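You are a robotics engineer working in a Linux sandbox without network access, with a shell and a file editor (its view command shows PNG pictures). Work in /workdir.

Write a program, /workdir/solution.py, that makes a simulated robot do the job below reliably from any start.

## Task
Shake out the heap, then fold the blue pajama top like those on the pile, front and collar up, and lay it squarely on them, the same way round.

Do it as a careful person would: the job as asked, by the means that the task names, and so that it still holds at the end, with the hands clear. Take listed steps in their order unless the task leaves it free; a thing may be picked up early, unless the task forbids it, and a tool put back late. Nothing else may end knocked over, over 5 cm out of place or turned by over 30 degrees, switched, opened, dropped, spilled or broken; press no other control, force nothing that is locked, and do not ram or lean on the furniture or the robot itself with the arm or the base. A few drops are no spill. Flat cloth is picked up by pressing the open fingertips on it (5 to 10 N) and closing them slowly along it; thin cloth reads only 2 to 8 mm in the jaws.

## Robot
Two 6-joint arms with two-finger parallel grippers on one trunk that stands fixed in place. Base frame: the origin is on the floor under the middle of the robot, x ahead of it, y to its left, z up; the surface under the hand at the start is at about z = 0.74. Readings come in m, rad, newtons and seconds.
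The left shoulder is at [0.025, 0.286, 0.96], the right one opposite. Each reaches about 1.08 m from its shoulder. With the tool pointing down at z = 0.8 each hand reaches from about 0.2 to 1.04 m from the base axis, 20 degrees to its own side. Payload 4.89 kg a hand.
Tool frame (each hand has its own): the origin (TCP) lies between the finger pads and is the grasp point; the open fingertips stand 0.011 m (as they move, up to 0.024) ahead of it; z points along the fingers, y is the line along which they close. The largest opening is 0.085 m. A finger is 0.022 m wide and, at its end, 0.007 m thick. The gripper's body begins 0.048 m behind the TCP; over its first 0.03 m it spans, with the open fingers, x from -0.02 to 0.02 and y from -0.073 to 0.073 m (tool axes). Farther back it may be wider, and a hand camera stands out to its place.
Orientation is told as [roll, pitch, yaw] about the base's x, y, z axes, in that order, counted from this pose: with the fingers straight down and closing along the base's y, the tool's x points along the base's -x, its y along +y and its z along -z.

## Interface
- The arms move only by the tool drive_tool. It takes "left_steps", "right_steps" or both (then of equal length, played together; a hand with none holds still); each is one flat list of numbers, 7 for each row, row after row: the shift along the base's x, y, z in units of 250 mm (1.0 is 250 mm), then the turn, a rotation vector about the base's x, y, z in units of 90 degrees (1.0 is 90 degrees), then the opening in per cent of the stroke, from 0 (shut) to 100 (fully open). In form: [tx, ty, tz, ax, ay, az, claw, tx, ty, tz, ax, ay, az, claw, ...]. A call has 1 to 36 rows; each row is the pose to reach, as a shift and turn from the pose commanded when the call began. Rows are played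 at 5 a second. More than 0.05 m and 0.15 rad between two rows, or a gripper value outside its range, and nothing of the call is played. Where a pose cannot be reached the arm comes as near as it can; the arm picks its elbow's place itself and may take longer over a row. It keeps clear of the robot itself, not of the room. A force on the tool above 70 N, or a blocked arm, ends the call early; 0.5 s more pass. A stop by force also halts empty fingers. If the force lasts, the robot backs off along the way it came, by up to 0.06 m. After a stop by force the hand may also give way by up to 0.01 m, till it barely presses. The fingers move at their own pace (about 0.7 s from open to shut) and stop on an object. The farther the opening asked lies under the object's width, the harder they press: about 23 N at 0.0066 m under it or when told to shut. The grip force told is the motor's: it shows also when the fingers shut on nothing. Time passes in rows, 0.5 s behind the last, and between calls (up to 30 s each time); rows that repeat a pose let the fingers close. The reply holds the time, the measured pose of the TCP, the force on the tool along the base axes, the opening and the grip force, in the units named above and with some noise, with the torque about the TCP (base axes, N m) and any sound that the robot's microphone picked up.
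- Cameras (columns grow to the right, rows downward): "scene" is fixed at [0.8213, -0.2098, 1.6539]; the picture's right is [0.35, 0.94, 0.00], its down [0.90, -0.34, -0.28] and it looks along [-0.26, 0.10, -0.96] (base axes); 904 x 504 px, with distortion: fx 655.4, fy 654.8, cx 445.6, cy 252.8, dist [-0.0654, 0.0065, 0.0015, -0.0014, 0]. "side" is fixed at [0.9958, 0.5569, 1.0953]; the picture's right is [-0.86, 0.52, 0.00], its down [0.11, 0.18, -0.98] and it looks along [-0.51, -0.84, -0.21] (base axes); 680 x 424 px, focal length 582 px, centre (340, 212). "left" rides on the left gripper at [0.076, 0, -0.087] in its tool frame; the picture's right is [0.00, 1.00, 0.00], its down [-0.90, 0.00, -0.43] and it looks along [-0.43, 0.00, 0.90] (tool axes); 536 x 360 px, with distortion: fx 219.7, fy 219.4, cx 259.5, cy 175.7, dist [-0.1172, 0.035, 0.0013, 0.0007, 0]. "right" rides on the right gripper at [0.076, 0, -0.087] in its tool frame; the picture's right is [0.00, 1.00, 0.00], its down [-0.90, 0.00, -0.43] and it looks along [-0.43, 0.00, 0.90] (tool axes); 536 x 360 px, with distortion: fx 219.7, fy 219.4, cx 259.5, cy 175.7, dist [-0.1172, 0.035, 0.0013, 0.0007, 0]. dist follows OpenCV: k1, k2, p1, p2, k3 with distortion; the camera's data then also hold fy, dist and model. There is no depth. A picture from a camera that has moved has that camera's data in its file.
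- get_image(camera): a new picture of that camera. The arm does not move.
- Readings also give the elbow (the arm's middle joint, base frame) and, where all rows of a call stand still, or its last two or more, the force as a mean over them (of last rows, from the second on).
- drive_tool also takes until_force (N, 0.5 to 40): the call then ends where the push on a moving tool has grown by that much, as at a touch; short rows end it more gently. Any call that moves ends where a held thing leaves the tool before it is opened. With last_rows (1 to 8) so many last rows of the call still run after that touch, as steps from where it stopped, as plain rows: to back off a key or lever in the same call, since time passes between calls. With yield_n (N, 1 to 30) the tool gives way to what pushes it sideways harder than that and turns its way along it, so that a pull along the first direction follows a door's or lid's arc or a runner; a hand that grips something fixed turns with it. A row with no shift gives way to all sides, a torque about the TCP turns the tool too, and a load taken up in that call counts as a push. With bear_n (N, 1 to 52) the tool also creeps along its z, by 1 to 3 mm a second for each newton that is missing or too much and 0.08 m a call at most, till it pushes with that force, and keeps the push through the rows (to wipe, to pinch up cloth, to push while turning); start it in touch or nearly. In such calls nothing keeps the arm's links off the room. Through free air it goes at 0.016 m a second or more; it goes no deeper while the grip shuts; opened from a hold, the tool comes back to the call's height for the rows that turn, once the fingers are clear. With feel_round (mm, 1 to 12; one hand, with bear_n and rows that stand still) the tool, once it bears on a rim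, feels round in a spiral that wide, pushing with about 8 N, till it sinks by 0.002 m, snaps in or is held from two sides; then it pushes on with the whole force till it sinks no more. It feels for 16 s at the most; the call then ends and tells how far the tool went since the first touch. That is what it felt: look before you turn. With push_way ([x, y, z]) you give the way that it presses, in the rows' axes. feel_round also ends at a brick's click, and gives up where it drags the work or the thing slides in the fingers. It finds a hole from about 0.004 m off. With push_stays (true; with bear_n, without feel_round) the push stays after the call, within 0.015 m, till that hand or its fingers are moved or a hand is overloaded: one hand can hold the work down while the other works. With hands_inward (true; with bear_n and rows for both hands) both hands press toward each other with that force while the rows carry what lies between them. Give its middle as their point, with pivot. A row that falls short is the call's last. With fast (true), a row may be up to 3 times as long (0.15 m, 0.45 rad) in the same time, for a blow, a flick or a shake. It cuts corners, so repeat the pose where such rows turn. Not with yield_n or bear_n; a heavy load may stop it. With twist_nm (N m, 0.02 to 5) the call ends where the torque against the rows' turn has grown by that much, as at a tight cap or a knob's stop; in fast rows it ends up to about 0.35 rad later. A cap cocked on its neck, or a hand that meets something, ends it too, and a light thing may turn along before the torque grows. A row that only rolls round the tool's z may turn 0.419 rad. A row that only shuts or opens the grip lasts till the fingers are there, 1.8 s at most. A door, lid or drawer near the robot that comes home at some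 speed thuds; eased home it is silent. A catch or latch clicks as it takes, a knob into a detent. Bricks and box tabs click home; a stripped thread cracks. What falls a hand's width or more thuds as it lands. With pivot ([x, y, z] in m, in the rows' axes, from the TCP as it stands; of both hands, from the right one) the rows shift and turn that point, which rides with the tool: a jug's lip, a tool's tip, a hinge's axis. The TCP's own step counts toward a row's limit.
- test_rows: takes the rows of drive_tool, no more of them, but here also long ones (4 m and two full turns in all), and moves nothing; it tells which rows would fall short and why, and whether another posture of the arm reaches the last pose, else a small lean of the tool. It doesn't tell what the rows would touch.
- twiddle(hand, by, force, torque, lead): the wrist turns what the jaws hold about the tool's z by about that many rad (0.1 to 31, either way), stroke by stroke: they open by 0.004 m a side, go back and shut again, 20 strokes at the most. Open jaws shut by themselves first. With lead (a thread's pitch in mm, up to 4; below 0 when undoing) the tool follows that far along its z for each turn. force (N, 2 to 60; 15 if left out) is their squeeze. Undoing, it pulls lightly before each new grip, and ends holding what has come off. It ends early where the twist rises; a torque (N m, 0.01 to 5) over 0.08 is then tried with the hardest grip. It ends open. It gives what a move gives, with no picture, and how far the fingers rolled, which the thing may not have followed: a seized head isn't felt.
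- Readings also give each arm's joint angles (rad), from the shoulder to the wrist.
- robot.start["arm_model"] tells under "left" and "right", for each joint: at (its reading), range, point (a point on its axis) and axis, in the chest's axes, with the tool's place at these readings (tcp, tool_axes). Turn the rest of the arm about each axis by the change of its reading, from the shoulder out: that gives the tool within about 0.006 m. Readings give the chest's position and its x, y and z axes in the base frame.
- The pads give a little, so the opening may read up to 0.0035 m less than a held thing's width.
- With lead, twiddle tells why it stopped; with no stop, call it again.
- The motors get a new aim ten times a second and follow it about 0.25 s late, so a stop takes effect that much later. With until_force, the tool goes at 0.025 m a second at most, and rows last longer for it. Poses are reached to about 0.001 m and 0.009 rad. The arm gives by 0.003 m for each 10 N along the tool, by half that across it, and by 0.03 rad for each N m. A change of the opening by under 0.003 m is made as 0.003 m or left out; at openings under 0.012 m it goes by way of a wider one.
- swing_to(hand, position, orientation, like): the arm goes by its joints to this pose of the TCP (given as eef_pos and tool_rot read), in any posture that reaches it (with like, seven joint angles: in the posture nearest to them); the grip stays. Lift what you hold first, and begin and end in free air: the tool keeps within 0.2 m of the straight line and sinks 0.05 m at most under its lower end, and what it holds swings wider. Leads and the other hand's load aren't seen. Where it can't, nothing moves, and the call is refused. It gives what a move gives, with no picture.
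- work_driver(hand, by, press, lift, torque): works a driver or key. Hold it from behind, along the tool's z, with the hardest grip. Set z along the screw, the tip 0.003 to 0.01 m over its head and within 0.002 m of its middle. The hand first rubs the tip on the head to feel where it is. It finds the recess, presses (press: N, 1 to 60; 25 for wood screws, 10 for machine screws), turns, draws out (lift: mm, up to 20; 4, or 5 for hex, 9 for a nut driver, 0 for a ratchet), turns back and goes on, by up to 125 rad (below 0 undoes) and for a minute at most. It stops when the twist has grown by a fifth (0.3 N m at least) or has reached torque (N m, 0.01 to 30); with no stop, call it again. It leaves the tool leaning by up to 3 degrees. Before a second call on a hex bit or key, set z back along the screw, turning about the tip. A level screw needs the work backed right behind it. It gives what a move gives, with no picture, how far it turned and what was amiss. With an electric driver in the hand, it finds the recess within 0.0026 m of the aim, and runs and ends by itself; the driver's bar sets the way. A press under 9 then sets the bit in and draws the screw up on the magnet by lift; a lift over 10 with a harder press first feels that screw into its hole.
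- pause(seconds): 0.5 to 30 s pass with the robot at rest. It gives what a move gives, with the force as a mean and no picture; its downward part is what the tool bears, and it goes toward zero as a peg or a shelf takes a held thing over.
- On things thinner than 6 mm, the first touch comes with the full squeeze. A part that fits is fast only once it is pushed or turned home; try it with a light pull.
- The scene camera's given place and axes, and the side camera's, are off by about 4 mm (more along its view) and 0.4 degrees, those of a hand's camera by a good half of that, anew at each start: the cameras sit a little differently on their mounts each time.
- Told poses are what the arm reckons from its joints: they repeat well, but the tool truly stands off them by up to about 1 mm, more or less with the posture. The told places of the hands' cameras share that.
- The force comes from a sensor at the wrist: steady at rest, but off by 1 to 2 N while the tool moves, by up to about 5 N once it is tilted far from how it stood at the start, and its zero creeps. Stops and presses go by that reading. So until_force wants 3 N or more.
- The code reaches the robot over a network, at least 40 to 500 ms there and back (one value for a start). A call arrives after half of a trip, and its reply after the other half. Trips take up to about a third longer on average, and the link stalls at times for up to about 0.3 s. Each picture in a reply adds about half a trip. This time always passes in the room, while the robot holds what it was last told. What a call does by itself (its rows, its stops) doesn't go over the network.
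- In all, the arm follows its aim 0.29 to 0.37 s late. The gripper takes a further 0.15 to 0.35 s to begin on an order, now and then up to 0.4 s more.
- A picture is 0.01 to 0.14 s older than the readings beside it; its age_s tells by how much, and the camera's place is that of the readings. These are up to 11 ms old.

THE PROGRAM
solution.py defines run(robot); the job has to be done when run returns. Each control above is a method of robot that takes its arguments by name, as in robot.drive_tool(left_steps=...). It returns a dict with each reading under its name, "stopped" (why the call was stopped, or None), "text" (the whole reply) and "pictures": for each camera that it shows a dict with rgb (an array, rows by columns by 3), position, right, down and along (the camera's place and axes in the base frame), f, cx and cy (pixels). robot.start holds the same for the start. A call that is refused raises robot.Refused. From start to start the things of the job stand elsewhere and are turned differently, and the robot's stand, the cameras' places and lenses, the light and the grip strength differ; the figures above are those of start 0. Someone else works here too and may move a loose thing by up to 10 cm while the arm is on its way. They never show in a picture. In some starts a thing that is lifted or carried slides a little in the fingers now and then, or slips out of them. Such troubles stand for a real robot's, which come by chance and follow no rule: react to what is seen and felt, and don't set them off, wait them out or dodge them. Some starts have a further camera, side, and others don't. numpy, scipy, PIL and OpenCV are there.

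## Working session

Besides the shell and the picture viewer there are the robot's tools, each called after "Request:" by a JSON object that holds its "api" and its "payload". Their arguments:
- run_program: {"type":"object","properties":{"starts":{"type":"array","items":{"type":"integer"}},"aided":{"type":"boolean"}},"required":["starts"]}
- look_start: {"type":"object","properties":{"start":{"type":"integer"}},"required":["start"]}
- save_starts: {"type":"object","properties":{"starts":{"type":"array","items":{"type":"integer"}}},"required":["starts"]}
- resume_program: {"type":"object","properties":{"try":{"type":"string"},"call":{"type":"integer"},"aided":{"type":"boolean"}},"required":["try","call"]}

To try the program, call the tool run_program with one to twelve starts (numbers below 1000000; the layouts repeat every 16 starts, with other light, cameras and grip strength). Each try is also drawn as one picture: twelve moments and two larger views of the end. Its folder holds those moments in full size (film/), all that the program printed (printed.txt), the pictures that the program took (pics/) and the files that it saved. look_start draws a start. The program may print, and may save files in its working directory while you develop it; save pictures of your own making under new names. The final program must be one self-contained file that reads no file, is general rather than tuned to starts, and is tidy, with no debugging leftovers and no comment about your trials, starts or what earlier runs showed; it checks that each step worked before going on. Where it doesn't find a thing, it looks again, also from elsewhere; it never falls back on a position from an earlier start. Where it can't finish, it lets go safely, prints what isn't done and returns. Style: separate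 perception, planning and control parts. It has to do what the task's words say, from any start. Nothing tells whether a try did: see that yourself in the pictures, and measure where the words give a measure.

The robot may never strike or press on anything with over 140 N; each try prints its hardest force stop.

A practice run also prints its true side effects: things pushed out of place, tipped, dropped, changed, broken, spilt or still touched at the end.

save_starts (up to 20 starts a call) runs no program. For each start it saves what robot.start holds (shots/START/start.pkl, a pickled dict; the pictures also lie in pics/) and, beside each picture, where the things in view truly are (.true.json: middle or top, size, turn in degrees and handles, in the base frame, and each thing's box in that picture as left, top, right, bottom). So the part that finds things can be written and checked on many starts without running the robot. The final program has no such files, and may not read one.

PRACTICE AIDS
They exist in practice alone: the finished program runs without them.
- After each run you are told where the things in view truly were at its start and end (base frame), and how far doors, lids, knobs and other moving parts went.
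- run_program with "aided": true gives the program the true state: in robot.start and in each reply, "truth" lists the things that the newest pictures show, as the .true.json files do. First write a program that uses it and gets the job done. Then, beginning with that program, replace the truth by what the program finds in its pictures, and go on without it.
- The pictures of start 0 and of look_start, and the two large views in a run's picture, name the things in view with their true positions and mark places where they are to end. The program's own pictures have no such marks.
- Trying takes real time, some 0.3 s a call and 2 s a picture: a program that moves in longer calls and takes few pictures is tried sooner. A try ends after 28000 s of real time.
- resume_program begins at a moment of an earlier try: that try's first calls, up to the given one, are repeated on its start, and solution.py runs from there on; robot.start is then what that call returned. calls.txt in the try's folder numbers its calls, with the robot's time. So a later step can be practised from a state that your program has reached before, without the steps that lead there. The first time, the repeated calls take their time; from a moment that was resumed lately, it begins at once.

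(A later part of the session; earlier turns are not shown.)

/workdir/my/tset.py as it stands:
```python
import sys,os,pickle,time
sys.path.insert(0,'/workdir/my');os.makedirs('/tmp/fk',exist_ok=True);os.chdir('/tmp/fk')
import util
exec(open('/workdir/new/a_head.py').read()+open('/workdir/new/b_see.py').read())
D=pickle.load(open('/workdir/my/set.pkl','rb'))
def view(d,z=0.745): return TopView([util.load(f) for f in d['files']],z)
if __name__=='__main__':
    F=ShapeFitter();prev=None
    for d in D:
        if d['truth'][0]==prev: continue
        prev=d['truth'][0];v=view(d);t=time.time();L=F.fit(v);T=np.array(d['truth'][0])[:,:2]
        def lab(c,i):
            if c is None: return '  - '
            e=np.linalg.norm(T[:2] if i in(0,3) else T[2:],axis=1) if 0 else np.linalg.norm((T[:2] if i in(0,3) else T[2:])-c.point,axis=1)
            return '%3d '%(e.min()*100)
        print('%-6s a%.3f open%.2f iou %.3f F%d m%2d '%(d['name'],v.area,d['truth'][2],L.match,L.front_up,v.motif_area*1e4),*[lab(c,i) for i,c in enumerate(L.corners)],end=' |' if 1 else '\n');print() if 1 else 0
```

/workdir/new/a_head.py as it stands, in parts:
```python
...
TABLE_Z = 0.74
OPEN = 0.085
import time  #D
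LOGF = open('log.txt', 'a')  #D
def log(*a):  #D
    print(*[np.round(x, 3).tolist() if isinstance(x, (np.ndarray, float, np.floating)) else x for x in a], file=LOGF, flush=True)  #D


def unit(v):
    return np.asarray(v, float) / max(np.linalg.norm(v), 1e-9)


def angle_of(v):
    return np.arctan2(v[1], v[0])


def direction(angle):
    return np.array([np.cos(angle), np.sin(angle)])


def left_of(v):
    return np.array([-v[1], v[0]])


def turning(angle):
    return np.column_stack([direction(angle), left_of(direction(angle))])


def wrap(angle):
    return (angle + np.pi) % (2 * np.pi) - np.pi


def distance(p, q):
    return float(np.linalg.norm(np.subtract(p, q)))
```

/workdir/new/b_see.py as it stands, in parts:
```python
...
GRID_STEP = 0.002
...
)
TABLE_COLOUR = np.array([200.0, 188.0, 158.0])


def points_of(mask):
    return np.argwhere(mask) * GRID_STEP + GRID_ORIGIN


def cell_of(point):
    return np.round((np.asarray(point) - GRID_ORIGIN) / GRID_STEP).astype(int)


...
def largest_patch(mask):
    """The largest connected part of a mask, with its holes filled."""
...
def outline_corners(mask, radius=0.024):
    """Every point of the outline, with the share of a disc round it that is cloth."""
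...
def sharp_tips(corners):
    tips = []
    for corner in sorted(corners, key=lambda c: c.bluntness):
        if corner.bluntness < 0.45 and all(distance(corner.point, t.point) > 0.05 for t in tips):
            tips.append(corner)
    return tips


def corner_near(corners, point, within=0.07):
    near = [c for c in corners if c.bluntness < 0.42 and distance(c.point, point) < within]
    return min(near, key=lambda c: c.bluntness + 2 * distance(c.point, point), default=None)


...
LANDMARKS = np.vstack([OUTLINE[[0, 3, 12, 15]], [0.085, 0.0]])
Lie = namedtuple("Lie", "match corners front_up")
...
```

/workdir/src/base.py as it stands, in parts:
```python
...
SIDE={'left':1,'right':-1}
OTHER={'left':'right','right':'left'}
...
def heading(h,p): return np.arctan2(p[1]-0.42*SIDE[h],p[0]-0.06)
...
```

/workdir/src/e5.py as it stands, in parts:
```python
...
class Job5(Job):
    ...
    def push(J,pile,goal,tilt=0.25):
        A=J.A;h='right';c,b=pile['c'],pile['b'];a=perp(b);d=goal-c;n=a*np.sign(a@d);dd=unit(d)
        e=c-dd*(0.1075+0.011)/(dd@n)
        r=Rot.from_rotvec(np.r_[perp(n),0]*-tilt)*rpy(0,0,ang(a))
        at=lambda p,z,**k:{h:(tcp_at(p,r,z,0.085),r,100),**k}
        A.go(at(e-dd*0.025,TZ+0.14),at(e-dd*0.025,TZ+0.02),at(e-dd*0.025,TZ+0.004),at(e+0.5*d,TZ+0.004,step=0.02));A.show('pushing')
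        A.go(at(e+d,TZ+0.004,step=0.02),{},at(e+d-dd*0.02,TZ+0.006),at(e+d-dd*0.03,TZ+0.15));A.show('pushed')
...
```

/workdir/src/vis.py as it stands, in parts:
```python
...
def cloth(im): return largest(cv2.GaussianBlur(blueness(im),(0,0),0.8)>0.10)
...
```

View /workdir/my/m0.png

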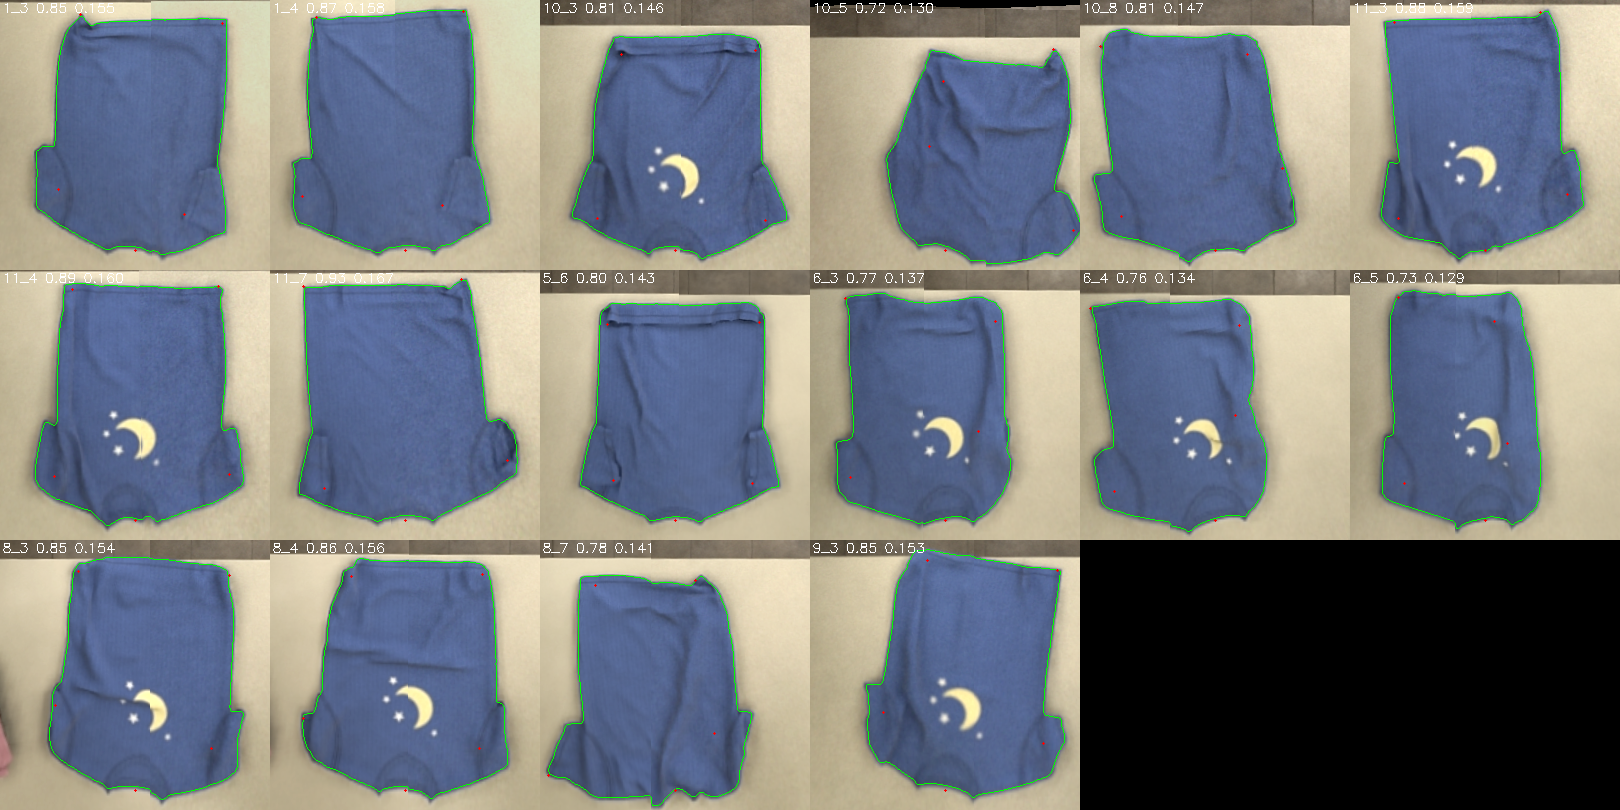

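```bash
cd /workdir/new; python3 - <<'E'
s=open('a_head.py').read()
s=s.replace('''OPEN = 0.085
''','''OPEN = 0.085

cv2.setNumThreads(1)
''')
s=s.rstrip('\n')+'''


class Frame:
    """A place and heading on the table: along runs toward the collar, across to the left of that."""

    def __init__(self, origin, heading):
        self.origin, self.heading = np.array(origin, float), float(heading)
        self.along = direction(heading)
        self.across = left_of(self.along)

    def point(self, along, across=0.0):
        return self.origin + along * self.along + across * self.across

    def local(self, points):
        return ((np.asarray(points) - self.origin) @ turning(self.heading)).T


class Mishap(Exception):
    """A step did not work, and may be tried again."""


class Unfinished(Exception):
    """The job cannot be finished."""


'''
open('a_head.py','w').write(s)
E
cat > c_measure.py <<'E'

def extents(values, places, stations):
    """The least and the greatest of the values at each station, or nan where there are none."""
    found = [values[np.abs(places - station) < GRID_STEP] for station in stations]
    return np.array([(v.min(), v.max()) if len(v) else (np.nan, np.nan) for v in found]).T


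Collar = namedtuple("Collar", "along across skew misfit")
COLLAR_SPAN = np.arange(-0.08, 0.081, 0.004)
COLLAR_PROFILE = np.interp(np.abs(COLLAR_SPAN), [0.0, 0.03, 0.053, 0.08], [-0.013, -0.011, 0.0, -0.013])


def find_collar(along, across):
    """The middle of the neck's notch in the far end of an outline."""
    stations = np.arange(-40, 41) * 0.004
    far_end = np.nan_to_num(extents(along, across, stations)[1], nan=-1.0)
    collars = []
    for i in range(len(stations) - len(COLLAR_SPAN) + 1):
        rest = far_end[i:i + len(COLLAR_SPAN)] - COLLAR_PROFILE
        skew, level = np.polyfit(COLLAR_SPAN, rest, 1)
        misfit = np.std(rest - skew * COLLAR_SPAN) + (level < along.max() - 0.03)
        collars.append(Collar(level, stations[i] - COLLAR_SPAN[0], skew, misfit))
    return min(collars, key=lambda c: c.misfit + 0.006 * abs(c.skew))


class Upright:
    """The top measured as lying with its collar away from the robot, from the middle of its hem."""

    def __init__(self, view, frame):
        self.view, self.frame = view, frame
        self.along, self.across = frame.local(view.points)
        self.collar = find_collar(self.along, self.across)
        self.length = self.collar.along
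        self.motif = None if view.motif_centre is None else frame.local(view.motif_centre)

    def sides(self, start, end):
        """Stations between two distances from the hem, and the right and left edge at each."""
        stations = np.arange(start, max(end, start + 0.05), 0.01)
        return (stations, *np.nan_to_num(extents(self.across, self.along, stations)))

    def recentred(self, across, slope):
        hem = np.median(np.nan_to_num(extents(self.along, self.across, COLLAR_SPAN[::4] + across)[0]))
        origin = self.frame.point(hem, across + slope * hem)
        return Upright(self.view, Frame(origin, self.frame.heading + np.arctan(slope)))

    @classmethod
    def through_collar(cls, view):
        """Measured along the line from the middle of the lower body to the middle of the collar."""
        top = cls(view, Frame([view.points[:, 0].min(), view.points[:, 1].mean()], 0.0))
        for _ in range(3):
            stations, right, left = top.sides(0.04, 0.2)
            middle = np.median(right + left) / 2
            slope = np.clip((top.collar.across - middle) / max(top.length - stations.mean(), 0.1), -0.2, 0.2)
            top = top.recentred(middle - slope * stations.mean(), slope)
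        return top

    def between_sides(self):
        """Measured along the line halfway between its sides."""
        stations, right, left = self.sides(0.06, self.length - 0.06)
        slope, across = np.polyfit(stations, (right + left) / 2, 1)
        return self.recentred(across, slope)

    def is_evident(self):
        return self.collar.misfit < 0.0035 and abs(self.collar.across) < 0.02 and 0.39 < self.length < 0.5

    def lie(self):
        outline = outline_corners(self.view.cloth)
        marks = [self.frame.point(along * (self.length / 0.465), across)
                 for along, across in LANDMARKS[:4] + [0.23, 0]]
        return Lie(1.0, [corner_near(outline, mark, 0.11) for mark in marks], self.motif is not None)


Box = namedtuple("Box", "frame length width")


def find_box(mask):
    """The rectangle round the largest patch of a mask, headed away from the robot, or None."""
    points = points_of(largest_patch(mask))
    if len(points) * GRID_STEP**2 < 0.02:
        return None
    centre, (length, width), degrees = cv2.minAreaRect(np.float32(points))
    quarters = round(degrees / 90)
    if quarters % 2:
        length, width = width, length
    return Box(Frame(centre, np.radians(degrees - 90 * quarters)), length, width)


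def collar_is_at_far_end(view, box):
    """Whether no other side of a folded top shows clearly more seams than its far end."""
    level = np.log(view.image.sum(-1) + 20)
    seams = np.abs(cv2.GaussianBlur(level, (0, 0), 1.2) - cv2.GaussianBlur(level, (0, 0), 3))
    amounts = []
    for quarter, half in enumerate([box.length / 2, box.width / 2] * 2):
        frame = Frame(box.frame.origin, box.frame.heading + quarter * np.pi / 2)
        cells = np.array([cell_of(frame.point(half - inset, across))
                          for inset in np.arange(0.03, 0.06, GRID_STEP) for across in COLLAR_SPAN / 2])
        amounts.append(seams[cells[:, 0], cells[:, 1]].mean())
    log('  seams', np.array(amounts) * 100)  #D
    return max(amounts) < 1.5 * amounts[0]


def outside_box(box, points):
    """How far points lie outside a box; below zero inside it."""
    along, across = np.abs(box.frame.local(points))
    return np.maximum(along - box.length / 2, across - box.width / 2)


def flat_faults(top, lenience):
    """What keeps the top from being folded as it lies; lenience runs from 0 to 1."""
    if not top.is_evident():
        return ["it is not spread with the collar away from the robot"]
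    if top.motif is None:
        return ["its back is up"]
    _, right, left = top.sides(0.05, top.length - 0.07)
    log('  flat', top.frame.origin, top.frame.heading, 'collar', np.array(top.collar) * [1, 1, 1, 100], 'motif', top.motif, top.view.motif_area * 1e4, 'half', -right.max(), left.min())  #D
    faults = {
        "it lies out of place": abs(top.frame.heading) > 0.2 or abs(top.frame.origin[1]) > 0.07,
        "it is not open enough": top.view.area < 0.146 - 0.012 * lenience,
        "it is rucked up": top.length < 0.445 - 0.02 * lenience,
        "a side is tucked in": min(-right.max(), left.min()) < 0.13 - 0.015 * lenience,
        "its chest is creased": top.view.motif_area < 0.003 - 0.0003 * lenience,
        "it is askew": max(abs(top.motif[1]) / 0.02, abs(top.collar.skew) / 0.12) > 1 + 0.4 * lenience,
    }
    return [fault for fault, found in faults.items() if found]


def strip_faults(strip, pile):
    """What is amiss with the top after its sides were folded under."""
    _, right, left = strip.sides(0.01, strip.length - 0.04)
    widths = (left - right)[3:-2]
    log('  strip', strip.frame.origin, strip.frame.heading, 'collar', np.array(strip.collar) * [1, 1, 1, 100], 'motif', strip.view.motif_area * 1e4, '\n   R', np.int32(right * 1000), '\n   L', np.int32(left * 1000))  #D
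    faults = {
        "the collar is not in the middle": not strip.is_evident(),
        "the chest is creased": strip.view.motif_area < 0.0026,
        "a side sticks out": max(-right.min(), left.max()) > pile.width / 2 + 0.025,
        "it is too narrow": widths.min() < pile.width - 0.045,
    }
    return [fault for fault, found in faults.items() if found]


def packet_faults(view, pile):
    """What is amiss with the folded top as it lies on the pile."""
    if view.area < 0.02:
        return ["it is not on the pile"]
    along, across = pile.frame.local(view.points)
    collar = find_collar(along, across)
    right, left = np.nan_to_num(extents(across, along, COLLAR_SPAN))
    near = np.nan_to_num(extents(along, across, COLLAR_SPAN)[0])
    edges = np.array([collar.along, -np.median(near), np.median(left), -np.median(right)])
    outermost = np.array([along.max(), -along.min(), across.max(), -across.min()])
    beyond = edges - np.repeat([pile.length, pile.width], 2) / 2 - EDGE_ROUNDING
    log('  packet beyond', beyond, 'sticks', outermost - edges, 'collar', np.array(collar) * [1, 1, 1, 100], 'motif', view.motif_area * 1e4, 'fill', view.area / edges[:2].sum() / edges[2:].sum())  #D
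    faults = {
        "its edges miss the pile's": np.abs(beyond).max() > 0.021,
        "its size is not the pile's": np.abs(beyond.reshape(2, 2).sum(1)).max() > 0.023,
        "something sticks out": (outermost - edges).max() > 0.015,
        "it is not square": view.area < 0.87 * edges[:2].sum() * edges[2:].sum(),
        "the collar is not in the middle": collar.misfit > 0.0045 or abs(collar.across) > 0.03,
        "the front is not smooth": view.motif_area < 0.0027,
    }
    return [fault for fault, found in faults.items() if found]


E
python3 - <<'E'
s=open('/workdir/new/b_see.py').read()
s=s.replace('''TABLE_COLOUR = np.array([200.0, 188.0, 158.0])
''','''TABLE_COLOUR = np.array([200.0, 188.0, 158.0])
# The rounded, shaded edges of a folded top make it look this much smaller on each side.
EDGE_ROUNDING = 0.006
''')
open('/workdir/new/b_see.py','w').write(s)
E
cat > /tmp/p2.py <<'E'
exec(open('/workdir/my/tset.py').read().split("if __name__")[0])
exec(open('/workdir/new/c_measure.py').read())
prev=None
for d in D:
    if d['truth'][0]==prev: continue
    prev=d['truth'][0];v=view(d);t=time.time();U=Upright.through_collar(v);N=np.array(d['truth'][1])[:2]
    print(d['name'],d['truth'][2],U.is_evident(),np.round(np.array(U.collar)*[1,1,1,100],3),'neck err',U.frame.local(N).round(3)-[round(U.length,3),0],'%.2f'%(time.time()-t),flat_faults(U,0) if U.is_evident() else '')
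E
rm -f /tmp/fk/log.txt; python3 /tmp/p2.py; cat /tmp/fk/log.txt
```

```text
0_1 0.51 False [ 0.279 -0.08   0.41   1.951] neck err [-0.121 -0.208] 0.05 
1_1 0.48 False [0.229 0.    0.358 0.324] neck err [-0.132 -0.22 ] 0.05 
1_2 0.76 False [0.362 0.052 0.442 1.119] neck err [-0.222 -0.236] 0.07 
1_3 0.85 True [0.466 0.    0.052 0.19 ] neck err [-0.005  0.002] 0.08 ['its back is up']
1_4 0.87 True [0.477 0.    0.041 0.118] neck err [-0.004 -0.001] 0.07 ['its back is up']
10_1 0.6 False [ 0.291 -0.004 -0.344  0.426] neck err [-0.109  0.146] 0.07 
10_2 0.76 False [ 0.368  0.    -0.068  0.324] neck err [-0.27   0.003] 0.07 
10_3 0.81 True [0.438 0.    0.056 0.296] neck err [-0.009  0.004] 0.08 ['it is rucked up']
10_4 0.58 False [ 3.56000e-01  0.00000e+00 -1.20000e-02  1.00363e+02] neck err [-0.172  0.055] 0.06 
10_5 0.72 True [ 0.399  0.    -0.019  0.141] neck err [-0.006 -0.   ] 0.07 ['its back is up']
10_6 0.52 False [ 0.27   0.    -0.246  0.523] neck err [-0.134  0.176] 0.05 
10_7 0.73 False [0.371 0.    0.006 0.326] neck err [-0.062  0.094] 0.07 
10_8 0.81 True [0.448 0.    0.016 0.217] neck err [-0.012 -0.005] 0.08 ['its back is up']
11_1 0.46 False [ 0.226 -0.004  0.056  0.802] neck err [-0.211  0.223] 0.05 
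11_2 0.81 False [ 0.431 -0.028 -0.536  0.842] neck err [-0.279  0.234] 0.07 
11_3 0.88 False [ 0.469  0.    -0.165  0.456] neck err [-0.004 -0.007] 0.08 
11_4 0.89 True [ 0.474  0.    -0.086  0.246] neck err [-0.005 -0.001] 0.08 []
11_5 0.6 False [0.203 0.    0.585 1.777] neck err [-0.229 -0.054] 0.03 
11_7 0.93 True [0.474 0.    0.046 0.116] neck err [-0.003  0.001] 0.09 ['its back is up']
3_1 0.53 False [0.244 0.    0.201 0.353] neck err [-0.133 -0.23 ] 0.06 
3_2 0.63 True [ 0.41   0.    -0.154  0.241] neck err [-0.023 -0.065] 0.07 ['it is not open enough', 'it is rucked up', 'a side is tucked in', 'its chest is creased', 'it is askew']
3_3 0.49 False [ 0.229  0.    -0.236  0.454] neck err [-0.172 -0.187] 0.05 
3_4 0.58 False [ 0.345 -0.068 -0.553  0.496] neck err [-0.166 -0.173] 0.06 
3_5 0.57 False [0.342 0.    0.364 0.327] neck err [-0.084 -0.164] 0.06 
3_6 0.77 True [ 0.453  0.    -0.147  0.335] neck err [-0.47  -0.082] 0.08 ['its back is up']
4_1 0.45 False [ 0.213 -0.004 -0.251  0.589] neck err [-0.121  0.182] 0.04 
4_2 0.45 False [0.219 0.    0.096 0.645] neck err [-0.227  0.212] 0.05 
4_3 0.55 False [ 2.72000e-01 -2.40000e-02  3.93000e-01  1.00366e+02] neck err [0.037 0.246] 0.05 
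4_4 0.44 False [0.336 0.008 0.128 1.022] neck err [-0.008  0.087] 0.05 
4_5 0.42 False [ 0.268  0.    -0.507  1.274] neck err [-0.334  0.14 ] 0.05 
4_6 0.4 False [ 0.172 -0.028  0.001  0.433] neck err [-0.091  0.266] 0.05 
4_7 0.45 False [ 0.192 -0.004  0.042  0.296] neck err [-0.13  0.23] 0.05 
4_8 0.48 False [ 0.218  0.    -0.294  0.33 ] neck err [-0.286  0.277] 0.04 
4_9 0.44 False [ 0.283 -0.06  -0.515  0.56 ] neck err [-0.241  0.214] 0.05 
4_11 0.46 False [ 0.327 -0.064 -0.55   0.601] neck err [-0.271  0.213] 0.05 
5_1 0.5 False [ 0.239 -0.016  0.123  0.372] neck err [-0.069 -0.134] 0.05 
5_2 0.37 False [ 0.291 -0.028 -0.362  0.759] neck err [-0.167 -0.143] 0.04 
5_3 0.45 False [0.226 0.    0.371 0.264] neck err [-0.123 -0.162] 0.05 
5_4 0.54 False [0.28  0.    0.366 0.544] neck err [-0.132 -0.165] 0.05 
5_5 0.72 False [0.362 0.    0.276 0.396] neck err [-0.256 -0.013] 0.07 
5_6 0.8 False [ 0.434  0.    -0.017  0.39 ] neck err [-0.004 -0.002] 0.08 
6_1 0.66 False [0.314 0.    0.441 0.469] neck err [-0.093 -0.146] 0.07 
6_2 0.75 False [ 0.367  0.    -0.184  0.332] neck err [-0.107  0.02 ] 0.06 
6_3 0.77 True [0.446 0.    0.051 0.196] neck err [-0.007 -0.003] 0.07 ['it is not open enough']
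6_4 0.76 True [ 0.456  0.    -0.025  0.146] neck err [-0.007  0.   ] 0.07 ['it lies out of place', 'it is not open enough', 'a side is tucked in', 'its chest is creased']
6_5 0.73 True [0.468 0.    0.118 0.271] neck err [-0.01  -0.004] 0.07 ['it is not open enough', 'a side is tucked in', 'its chest is creased', 'it is askew']
6_6 0.68 False [0.459 0.    0.15  0.361] neck err [-0.012  0.109] 0.06 
6_7 0.59 False [0.282 0.004 0.226 0.322] neck err [-0.056 -0.161] 0.06 
6_8 0.65 False [0.349 0.    0.1   0.287] neck err [-0.015 -0.11 ] 0.05 
6_9 0.68 True [ 0.394  0.    -0.079  0.345] neck err [-0.334 -0.072] 0.06 ['its back is up']
7_1 0.5 False [ 0.267 -0.08   0.305  1.464] neck err [-0.093 -0.223] 0.05 
8_1 0.55 False [ 0.27  -0.004 -0.333  0.408] neck err [-0.102  0.148] 0.06 
8_2 0.77 False [ 0.384  0.    -0.008  0.299] neck err [-0.086  0.027] 0.08 
8_3 0.85 True [0.471 0.    0.086 0.173] neck err [-0.007  0.003] 0.07 []
8_4 0.86 True [0.467 0.    0.072 0.178] neck err [-0.008  0.001] 0.06 []
8_5 0.63 False [ 0.137 -0.004  0.102  0.503] neck err [-0.228 -0.052] 0.02 
8_7 0.78 False [ 0.447  0.    -0.098  0.388] neck err [-0.038  0.091] 0.06 
9_1 0.6 False [ 0.27   0.    -0.307  0.416] neck err [-0.071  0.126] 0.05 
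9_2 0.73 False [ 0.403 -0.08  -0.166  0.471] neck err [-0.129  0.038] 0.06 
9_3 0.85 True [0.47  0.    0.062 0.122] neck err [-0.002 -0.002] 0.06 []
9_4 0.62 False [ 0.123 -0.016  0.571  0.849] neck err [-0.204 -0.087] 0.02 
9_5 0.59 False [ 0.29   0.    -0.344  0.578] neck err [-0.111  0.175] 0.04 
9_6 0.63 False [ 0.347  0.008 -0.023  0.344] neck err [-0.017  0.133] 0.05 
9_7 0.55 False [ 0.34  -0.012 -0.608  1.232] neck err [-0.339  0.123] 0.04 
9_8 0.75 False [ 0.425  0.    -0.53   0.619] neck err [-0.147  0.146] 0.06 
9_9 0.78 False [ 0.456  0.008 -0.584  0.81 ] neck err [-0.131  0.114] 0.06 
9_10 0.76 False [ 0.434  0.004 -0.593  0.762] neck err [-0.161  0.148] 0.06 
9_11 0.77 False [ 0.431  0.008 -0.587  0.54 ] neck err [-0.154  0.152] 0.06 
  flat [0.548, 0.001] -0.034 collar [0.438, 0.0, 0.056, 0.296] motif [0.272, 0.01] 33.88 half 0.148 0.16
  flat [0.557, 0.009] -0.033 collar [0.474, 0.0, -0.086, 0.246] motif [0.298, -0.002] 36.96 half 0.159 0.159
  flat [0.53, -0.027] 0.19 collar [0.41, 0.0, -0.154, 0.241] motif [0.259, -0.096] 22.76 half 0.142 0.084
  flat [0.602, -0.009] 0.126 collar [0.446, 0.0, 0.051, 0.196] motif [0.267, 0.019] 32.56 half 0.148 0.132
  flat [0.592, -0.011] 0.229 collar [0.456, 0.0, -0.025, 0.146] motif [0.277, 0.016] 28.68 half 0.148 0.118
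  flat [0.598, -0.013] 0.168 collar [0.468, 0.0, 0.118, 0.271] motif [0.287, 0.023] 27.44 half 0.127 0.12
  flat [0.576, 0.013] -0.096 collar [0.471, 0.0, 0.086, 0.173] motif [0.297, 0.018] 30.52 half 0.161 0.15
  flat [0.589, 0.013] -0.044 collar [0.467, 0.0, 0.072, 0.178] motif [0.285, 0.015] 33.96 half 0.145 0.156
  flat [0.528, 0.017] -0.157 collar [0.47, 0.0, 0.062, 0.122] motif [0.296, 0.007] 35.48 half 0.153 0.158
```

```bash
cd /workdir/new; python3 - <<'E'
s=open('c_measure.py').read()
s=s.replace('''        return self.collar.misfit < 0.0035 and abs(self.collar.across) < 0.02 and 0.39 < self.length < 0.5
''','''        collar = self.collar
        return (collar.misfit < 0.005 and abs(collar.skew) < 0.25 and abs(collar.across) < 0.025
                and 0.41 < self.length < 0.5)
''')
s=s.replace('collar.misfit > 0.0045 or','collar.misfit > 0.005 or')
open('c_measure.py','w').write(s)
E
cat > d_plan.py <<'E'
# ======================================================================================
# Planning
# ======================================================================================

# Where a hand is to be; None leaves that part as it is. The opening is in metres.
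Aim = namedtuple("Aim", "position rotation opening", defaults=(None, None, None))
# Aims by hand, and the longest step of a row on the way there. With no aims it is a short halt.
Waypoint = namedtuple("Waypoint", "aims step", defaults=(0.11,))
HALT = Waypoint({})
# A pinch; inward is the heading from there into the cloth.
Grip = namedtuple("Grip", "point yaw tilt opening inward cost", defaults=(0.0, 0.0))
# Two pinches, and how the top is then spread and laid down. A hand moving toward the robot
# leaves the rest of the top beyond the held edge; moving away, it leaves it on the near side.
Lay = namedtuple("Lay", "name grips depth widest toward end_x")

SHOULDER = {hand: np.array([0.06, 0.42 * SIDE[hand], 0.96]) for hand in HANDS}
REACH = 0.795
DOWN = np.array([0.0, 0.0, -1.0])
# The outermost points of the gripper's body and of its camera, in the tool's frame.
HAND_BULK = ([[x, y, -0.048] for x in (-0.02, 0.02) for y in (-0.073, 0.073)]
             + [[0.095, y, -0.075] for y in (-0.02, 0.02)])


def bearing(hand, point):
    return angle_of(np.asarray(point)[:2] - SHOULDER[hand][:2])


def easy_yaw(hand, point):
    return bearing(hand, point) + 0.2 * SIDE[hand]


def stretch(hand, position, axis):
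    """How far upper arm and forearm must span for the fingers to point along an axis there."""
    wrist = position - 0.242 * axis - SHOULDER[hand]
    radius = np.sqrt(max(wrist[0]**2 + wrist[1]**2 - 0.134**2, 1e-6))
    plane = direction(angle_of(wrist) + SIDE[hand] * np.arctan2(0.134, radius))
    return distance([radius, wrist[2]], 0.1 * unit([-axis[2], axis[:2] @ plane]))


def tipped(angle, toward):
    """The turn that swings downward fingers by an angle toward a heading."""
    return Rotation.from_rotvec(angle * np.array([np.sin(toward), -np.cos(toward), 0]))


def facing(yaw, tilt=0.0):
    return tipped(tilt, yaw) * Rotation.from_euler("z", yaw)


def leaned(hand, position, rotation, least=0.0, most=1.5, reach=REACH):
    """A rotation tipped away from the shoulder just enough to reach a position."""
    for angle in np.arange(least, most, 0.05):
        result = tipped(angle, bearing(hand, position)) * rotation
        if stretch(hand, position, result.apply(DOWN)) < reach:
            break
    return result


def aim_at(hand, point, z, rotation, opening=None, least=0.0):
    position = np.r_[point, z]
    return Aim(position, leaned(hand, position, rotation, least), opening)


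def tips_over(point, z, rotation, opening):
    """The TCP's place that puts the fingertips over a point and the hand's lowest part at z."""
    ahead = np.sqrt(0.0571**2 - (opening / 2 - 0.005)**2) - 0.032
    axes = rotation.as_matrix() * [-1, 1, -1]
    tips = [[x, y * (opening / 2 + 0.007), ahead] for x in (-0.011, 0.011) for y in (-1, 1)]
    return np.r_[point - ahead * axes[:2, 2], z - min(np.array(tips + HAND_BULK) @ axes[2])]


def viewpoint(x, y, z=1.17):
    return Aim(np.array([x, y, z]), facing(0.0, 0.15), OPEN)


def can_pinch(hand, point, yaw, tilt):
    axis = np.r_[np.sin(tilt) * direction(yaw), -np.cos(tilt)]
    return all(stretch(hand, np.r_[point, TABLE_Z + dz] - 0.023 * axis, axis) < REACH for dz in (0, 0.07))


def plan_grip(hand, point, closing, inward, opening, slack):
    """The pinch within reach that closes most nearly along a line, or None."""
    easy = easy_yaw(hand, point)
    options = []
    for miss in np.arange(-slack, slack + 0.01, 0.15):
        for quarter in (-np.pi / 2, np.pi / 2):
            twist = wrap(angle_of(closing) + quarter + miss - easy)
            if abs(twist) < 2.3:
                options += [(1.5 * abs(miss) + abs(tilt) + 0.1 * abs(twist), easy + twist, tilt)
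                            for tilt in np.arange(-0.65, 0.66, 0.05)]
    return next((Grip(point, yaw, tilt, opening, angle_of(inward), cost)
                 for cost, yaw, tilt in sorted(options) if can_pinch(hand, point, yaw, tilt)), None)


def tip_grip(hand, tip):
    return plan_grip(hand, tip.point + 0.018 * tip.inward, left_of(tip.inward), tip.inward, 0.035, 1.5)


def hem_grip(hand, corner, other):
    """One finger beside the hem's corner and one on the hem, so that the corner stays flat."""
    inward = unit(other.point - corner.point)
    upward = left_of(inward) * np.sign(left_of(inward) @ (corner.inward + other.inward))
    return plan_grip(hand, corner.point + 0.018 * inward + 0.012 * upward, inward, inward, 0.04, 0.9)


def arms_keep_clear(points):
    """Whether the farther hand's arm passes the nearer hand with room to spare."""
    near, far = sorted(HANDS, key=lambda hand: points[hand][0])
    y_of_arm = SHOULDER[far][1] + np.tan(bearing(far, points[far])) * (points[near][0] - SHOULDER[far][0])
    return distance(*points.values()) > 0.22 and SIDE[far] * (y_of_arm - points[near][1]) > 0.065


def pinch_path(grips, z):
    """Down on the cloth, then shut while the fingertips stay at that height."""
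    path = []
    for above, share in [(0.07, 1), (0.015, 1), (0.003, 1), (0, 1), (0, 0.66), (0, 0.33), (0, 0)]:
        aims = {}
        for hand, grip in grips.items():
            rotation, opening = facing(grip.yaw, grip.tilt), grip.opening * share
            aims[hand] = Aim(tips_over(grip.point, z - 0.0015 + above, rotation, opening), rotation, opening)
        path.append(Waypoint(aims))
    return path


def release_path(opening, hands=HANDS):
    return [Waypoint({hand: Aim(opening=opening) for hand in hands}), HALT]


def shake_path(still, jerked, times):
    return [Waypoint(jerked, 0.145), HALT, Waypoint(still, 0.145), HALT] * times


class Workplace:
    """The free stretch of table straight ahead of the robot, and the motions that open the top there."""

    def __init__(self, edge, pile):
        self.edge, self.pile = edge, pile

    def viewpoints(self):
        return {hand: viewpoint(self.edge + 0.09, 0.13 * SIDE[hand]) for hand in HANDS}

    def aside(self, hand):
        return viewpoint(self.edge + 0.03, 0.45 * SIDE[hand], 1.1)

    def admits(self, tip):
        return (tip is not None and tip.point[0] + 0.012 * tip.inward[0] > self.edge - 0.005
                and outside_box(self.pile, tip.point) > 0.035)

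    def first_grip(self, view, variant):
        """A hand, and its pinch on one of the tips that stand out farthest."""
        centre = view.points.mean(0)
        options = [(distance(tip.point, centre) - 0.03 * grip.cost, hand, grip)
                   for tip in sharp_tips(outline_corners(view.cloth)) if self.admits(tip)
                   for hand in HANDS for grip in [tip_grip(hand, tip)] if grip]
        options = sorted(options, key=lambda option: -option[0])[:4]
        return options[variant % len(options)][1:] if options else None

    def trail_path(self, hand, start, yaw, end_height):
        """One hand lifts the top clear, shakes it, and trails it out toward its own side."""
        x, side, rotation = self.edge + 0.19, SIDE[hand], facing(np.clip(yaw, -0.8, 0.8))
        high = aim_at(hand, [x, -0.12 * side], 1.36, rotation, least=0.8)
        return [Waypoint({hand: Aim(start + [0, 0, 0.1]), OTHER[hand]: self.aside(OTHER[hand])}),
                Waypoint({hand: high}),
                *shake_path({hand: high}, {hand: Aim(high.position - [0, 0, 0.14])}, 2),
                Waypoint({hand: aim_at(hand, [x, 0.33 * side], TABLE_Z + end_height, rotation),
                          OTHER[hand]: viewpoint(self.edge + 0.07, -0.2 * side, 1.1)}, 0.08)]

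    def trailing_tip(self, view, holder, swerve):
        """The end of the trail; with a swerve, its nearer or farther corner."""
        point = view.points[np.argmax(view.points @ [swerve, -SIDE[holder]])]
        around = view.points[np.linalg.norm(view.points - point, axis=1) < 0.05]
        return Corner(point, unit(around.mean(0) - point), 0.0)

    def lay(self, name, grips, toward=True):
        depth, widest, end_x = {
            "hem": (0.46, 0.33, max(self.edge + 0.005, 0.55)),
            "side": (0.42, 0.45, self.edge + 0.04 if toward else min(self.edge + 0.4, 0.945)),
            "sleeves": (0.37, 0.52, self.edge + 0.43),
            "tips": (0.41, 0.53, self.edge + 0.04),
        }[name]
        return Lay(name, grips, depth, widest, toward, end_x)

    def grips_on(self, left, right, on_hem=False):
        if not (self.admits(left) and self.admits(right)):
            return None
        if not arms_keep_clear({"left": left.point, "right": right.point}):
            return None
        grips = {hand: hem_grip(hand, corner, other) if on_hem else tip_grip(hand, corner)
                 for hand, corner, other in [("left", left, right), ("right", right, left)]}
        return grips if all(grips.values()) else None

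    def lay_by_corners(self, lie, use_hem):
        """The lay that leads soonest to the top lying front up with its hem toward the robot."""
        corners = lie.corners if lie.front_up else lie.corners[::-1]
        # Name, corners of the left and the right hand, toward or away, and the lays still to follow.
        choices = [("hem", 3, 0, True, 0.0), ("sleeves", 2, 1, False, 1.0), ("sleeves", 1, 2, False, 2.2),
                   ("side", 0, 1, True, 1.3), ("side", 2, 3, True, 1.3),
                   ("side", 1, 0, False, 1.5), ("side", 3, 2, False, 1.5)]
        least_span = {"hem": 0.26, "sleeves": 0.3, "side": 0.25}
        options = []
        for name, i, j, toward, cost in choices[0 if use_hem else 1:]:
            grips = self.grips_on(corners[i], corners[j], name == "hem")
            if grips and distance(corners[i].point, corners[j].point) > least_span[name]:
                options.append((cost + 0.2 * sum(g.cost for g in grips.values()), self.lay(name, grips, toward)))
        return min(options, key=lambda option: option[0])[1] if options else None

    def lay_by_tips(self, view):
        """A lay by two tips that lie far apart, one of them well away from the robot."""
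        tips = sharp_tips(outline_corners(view.cloth))
        pairs = sorted(((a, b) for a in tips for b in tips if a is not b),
                       key=lambda p: -distance(p[0].point, p[1].point) - 0.7 * abs(p[0].point[0] - p[1].point[0]))
        grips = next(filter(None, (self.grips_on(*pair) for pair in pairs[:10])), None)
        return grips and self.lay("tips", grips)


class Spreader:
    """The paths of two hands that hold the top up between them, shake it and lay it out."""

    def __init__(self, lay, edge):
        self.lay, self.edge = lay, edge
        self.height = TABLE_Z + lay.depth + 0.05
        self.centre = np.array([edge + 0.24, 0.0])
        self.yaws = {hand: np.clip(grip.yaw + wrap(-SIDE[hand] * np.pi / 2 - grip.inward), -1.9, 1.9)
                     for hand, grip in lay.grips.items()}

    def aims(self, centre, z, span, turn=0.0):
        aims = {}
        for hand in HANDS:
            point = centre + SIDE[hand] * span / 2 * left_of(direction(turn))
            easy = easy_yaw(hand, point)
            aims[hand] = aim_at(hand, point, z, facing(np.clip(self.yaws[hand] + turn, easy - 2.5, easy + 2.5)))
        return aims

    def lift_path(self, positions, span):
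        left, right = (positions[hand][:2] for hand in HANDS)
        turn, start = wrap(angle_of(left - right) - np.pi / 2), (left + right) / 2
        path = [Waypoint({hand: Aim(positions[hand] + [0, 0, 0.05]) for hand in HANDS})]
        for share in np.linspace(0, 1, int(abs(turn) / 0.5) + 2)[1:]:
            z = TABLE_Z + 0.08 + (self.height - TABLE_Z - 0.08) * share**0.5
            path.append(Waypoint(self.aims(start + (self.centre - start) * share, z,
                                           min(span, distance(left, right)), turn * (1 - share))))
        return path + [Waypoint(self.aims(self.centre, self.height, span))]

    def tauten_path(self):
        return [Waypoint(self.aims(self.centre, self.height, self.lay.widest), 0.03)]

    def lay_path(self, span):
        lay = self.lay
        jerked = self.aims(self.centre + [0.03, 0], self.height + 0.12, span)
        still = {hand: Aim(aim.position, jerked[hand].rotation)
                 for hand, aim in self.aims(self.centre, self.height, span).items()}
        path = [Waypoint(still), *shake_path(still, jerked, 1 if lay.name == "hem" else 2)]
        rest = TABLE_Z + (0.002 if lay.name == "hem" else 0.012)
        down = {hand: Aim(tips_over(aim.position[:2], rest, aim.rotation, 0.04), aim.rotation)
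                for hand, aim in self.aims([lay.end_x, 0], TABLE_Z + 0.02, span).items()}
        if lay.toward:
            far = min(1.02, self.edge + lay.depth + 0.14)
            path += [Waypoint(self.aims([far, 0], self.height - 0.02, span), 0.09),
                     Waypoint(self.aims([lay.end_x + 0.05, 0], TABLE_Z + 0.07, span), 0.065),
                     Waypoint(down, 0.035)]
        else:
            path += [Waypoint(self.aims([self.edge - 0.035, 0], self.height, span), 0.07), HALT,
                     Waypoint(down, 0.065)]
        return path + release_path(0.045)


def plan_side_fold(top, side, fold):
    """Pinches on the fold line at hem and shoulder, and the path that lays the flap under the body.

    The hands draw the fold line up and inward until the flap hangs free, then bring it back out
    over the flap.
    """
    frame, outward = top.frame, side * top.across
    far, near = HANDS[::side]
    (hem,), (shoulder,) = extents(top.along, outward, [fold])
    along = {far: shoulder - 0.028, near: hem + 0.026}
    flap = {far: np.clip(outward.max() - fold + 0.01, 0.075, 0.14),
            near: np.clip(outward[top.along < 0.18].max() - fold + 0.012, 0.06, 0.09)}
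    grips = {}
    for hand in HANDS:
        point = frame.point(along[hand], side * fold)
        tilts = [t for t in np.arange(0, 0.66, 0.05) if can_pinch(hand, point, frame.heading, t)]
        if not tilts:
            raise Mishap("the shoulder is out of reach")
        grips[hand] = Grip(point, frame.heading, tilts[0], 0.036)
    path = []
    # Outward and up in metres, the same in flap widths, the share of the roll, and the pull apart.
    for out, up, flaps_out, flaps_up, roll, pull in [
            (0, 0.03, 0, 0, 0, 0.003), (0, 0.02, -0.3, 0.6, 0, 0.006), *[(-0.02, 0.025, -1, 1, 0.5, 0.006)] * 3,
            (0, 0, -0.85, 0.85, 0.7, 0.006), (-0.025, 0.015, 0, 0, 1, 0.004), (-0.008, 0.004, 0, 0, 1, 0)]:
        aims = {}
        for hand, grip in grips.items():
            point = frame.point(along[hand] + (pull if hand == far else -pull),
                                side * (fold + out + flaps_out * flap[hand]))
            z = TABLE_Z + up + flaps_up * flap[hand]
            rotation = (tipped(roll * (0.6 if hand == far else 0.35), angle_of(-side * frame.across))
                        * facing(grip.yaw, grip.tilt))
            rotation = leaned(hand, tips_over(point, z, rotation, 0.02), rotation)
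            aims[hand] = Aim(tips_over(point, z, rotation, 0.0 if up > 0.01 else 0.02), rotation)
        path.append(Waypoint(aims, 0.04))
    away = {hand: Aim(aim.position + np.r_[0.015 * side * frame.across, 0.05]) for hand, aim in aims.items()}
    return grips, path + [HALT, *release_path(0.024), Waypoint(away)]


def plan_halving(strip, pile, pile_top):
    """Pinches at the strip's middle, and the path that hangs it in half and lays it on the pile.

    The hanging ends meet the pile's far edge first and the hands come down toward the robot, which
    leaves the collar half on top.
    """
    half = pile.length + 2 * EDGE_ROUNDING
    middle = strip.length - half
    _, right, left = strip.sides(middle - 0.02, middle + 0.03)
    across = {"left": np.median(left) - 0.022, "right": np.median(right) + 0.022}
    grips = {hand: Grip(strip.frame.point(middle, across[hand]), strip.frame.heading - SIDE[hand] * np.pi / 2,
                        0.15, 0.08) for hand in HANDS}

    def at(frame, along, z, pitch, step):
        aims = {}
        for hand, grip in grips.items():
            rotation = tipped(pitch, frame.heading) * facing(frame.heading - SIDE[hand] * np.pi / 2, grip.tilt)
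            aims[hand] = aim_at(hand, frame.point(along, across[hand] + 0.005 * SIDE[hand]), z, rotation)
        return Waypoint(aims, step)

    near = 0.018 - half / 2
    return grips, [
        at(strip.frame, middle, TABLE_Z + 0.12, 0.0, 0.04),
        at(strip.frame, middle, pile_top + half + 0.04, 0.0, 0.05), HALT,
        at(pile.frame, half / 2 + 0.025, pile_top + half + 0.015, 0.6, 0.045), *[HALT] * 6,
        at(pile.frame, near + 0.04, pile_top + 0.055, 0.9, 0.03),
        at(pile.frame, near, pile_top + 0.033, 1.1, 0.02), HALT, HALT,
        *release_path(0.03),
        at(pile.frame, near - 0.045, pile_top + 0.045, 1.1, 0.02),
        at(pile.frame, near - 0.05, pile_top + 0.14, 0.5, 0.11)]


# Quarter turns from the pile's heading to the way it is pushed, how far, and how much it turns.
Push = namedtuple("Push", "quarters travel turn")
TIGHTEST_ARC = 0.3


def plan_push(pile, goal, tolerance):
    """The next push toward a goal, or None when the pile is there. It turns while going sideways."""
    frame = pile.frame
    shift = goal.origin - frame.origin
    most = abs(shift @ frame.across) / TIGHTEST_ARC
    turn = np.clip(wrap(goal.heading - frame.heading), -most, most)
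    ways = np.column_stack([frame.along, left_of(direction(frame.heading + turn / 2))])
    ahead, sideways = np.linalg.solve(ways, shift)
    if abs(sideways) > tolerance and ahead < tolerance:
        return Push(np.sign(sideways), abs(sideways), turn)
    if abs(ahead) > tolerance:
        return Push(0 if ahead > 0 else 2, abs(ahead), 0.0)
    return None


def push_path(pile, push):
    """The way down beside the pile, the push with the open fingers, and the way back up."""
    half = (pile.width if push.quarters % 2 else pile.length) / 2 + EDGE_ROUNDING + 0.013
    start = pile.frame.heading + push.quarters * np.pi / 2

    def at(share, back, above, step=0.11):
        way = start + push.turn * share
        centre = pile.frame.origin + push.travel * share * direction((start + way) / 2)
        point = centre - (half + back) * direction(way)
        rotation = facing(wrap(way - np.pi)) if push.quarters == 2 else facing(way, 0.1)
        rotation = leaned("right", np.r_[point, TABLE_Z + 0.04], rotation)
        return Waypoint({"right": Aim(tips_over(point, TABLE_Z + above, rotation, OPEN), rotation, OPEN)}, step)

    shares = np.linspace(0, 1, int(push.travel / 0.025) + 2)
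    return ([at(0, 0.028, 0.14), at(0, 0.028, 0.07)],
            [at(0, 0.028, 0.02, 0.03), at(0, 0.028, 0.004), at(0, 0.014, 0.004),
             *[at(share, 0, 0.004) for share in shares], HALT, at(1, 0.02, 0.004), at(1, 0.025, 0.14)])


def station_beside(strip):
    """Where both hands reach the pile, just right of the strip."""
    beside = strip.view.points[strip.view.points[:, 0] < 0.87]
    return Frame([0.72, min(-0.245, beside[:, 1].min() - 0.15)], 0.0)


E
```

```text
(no output)
```

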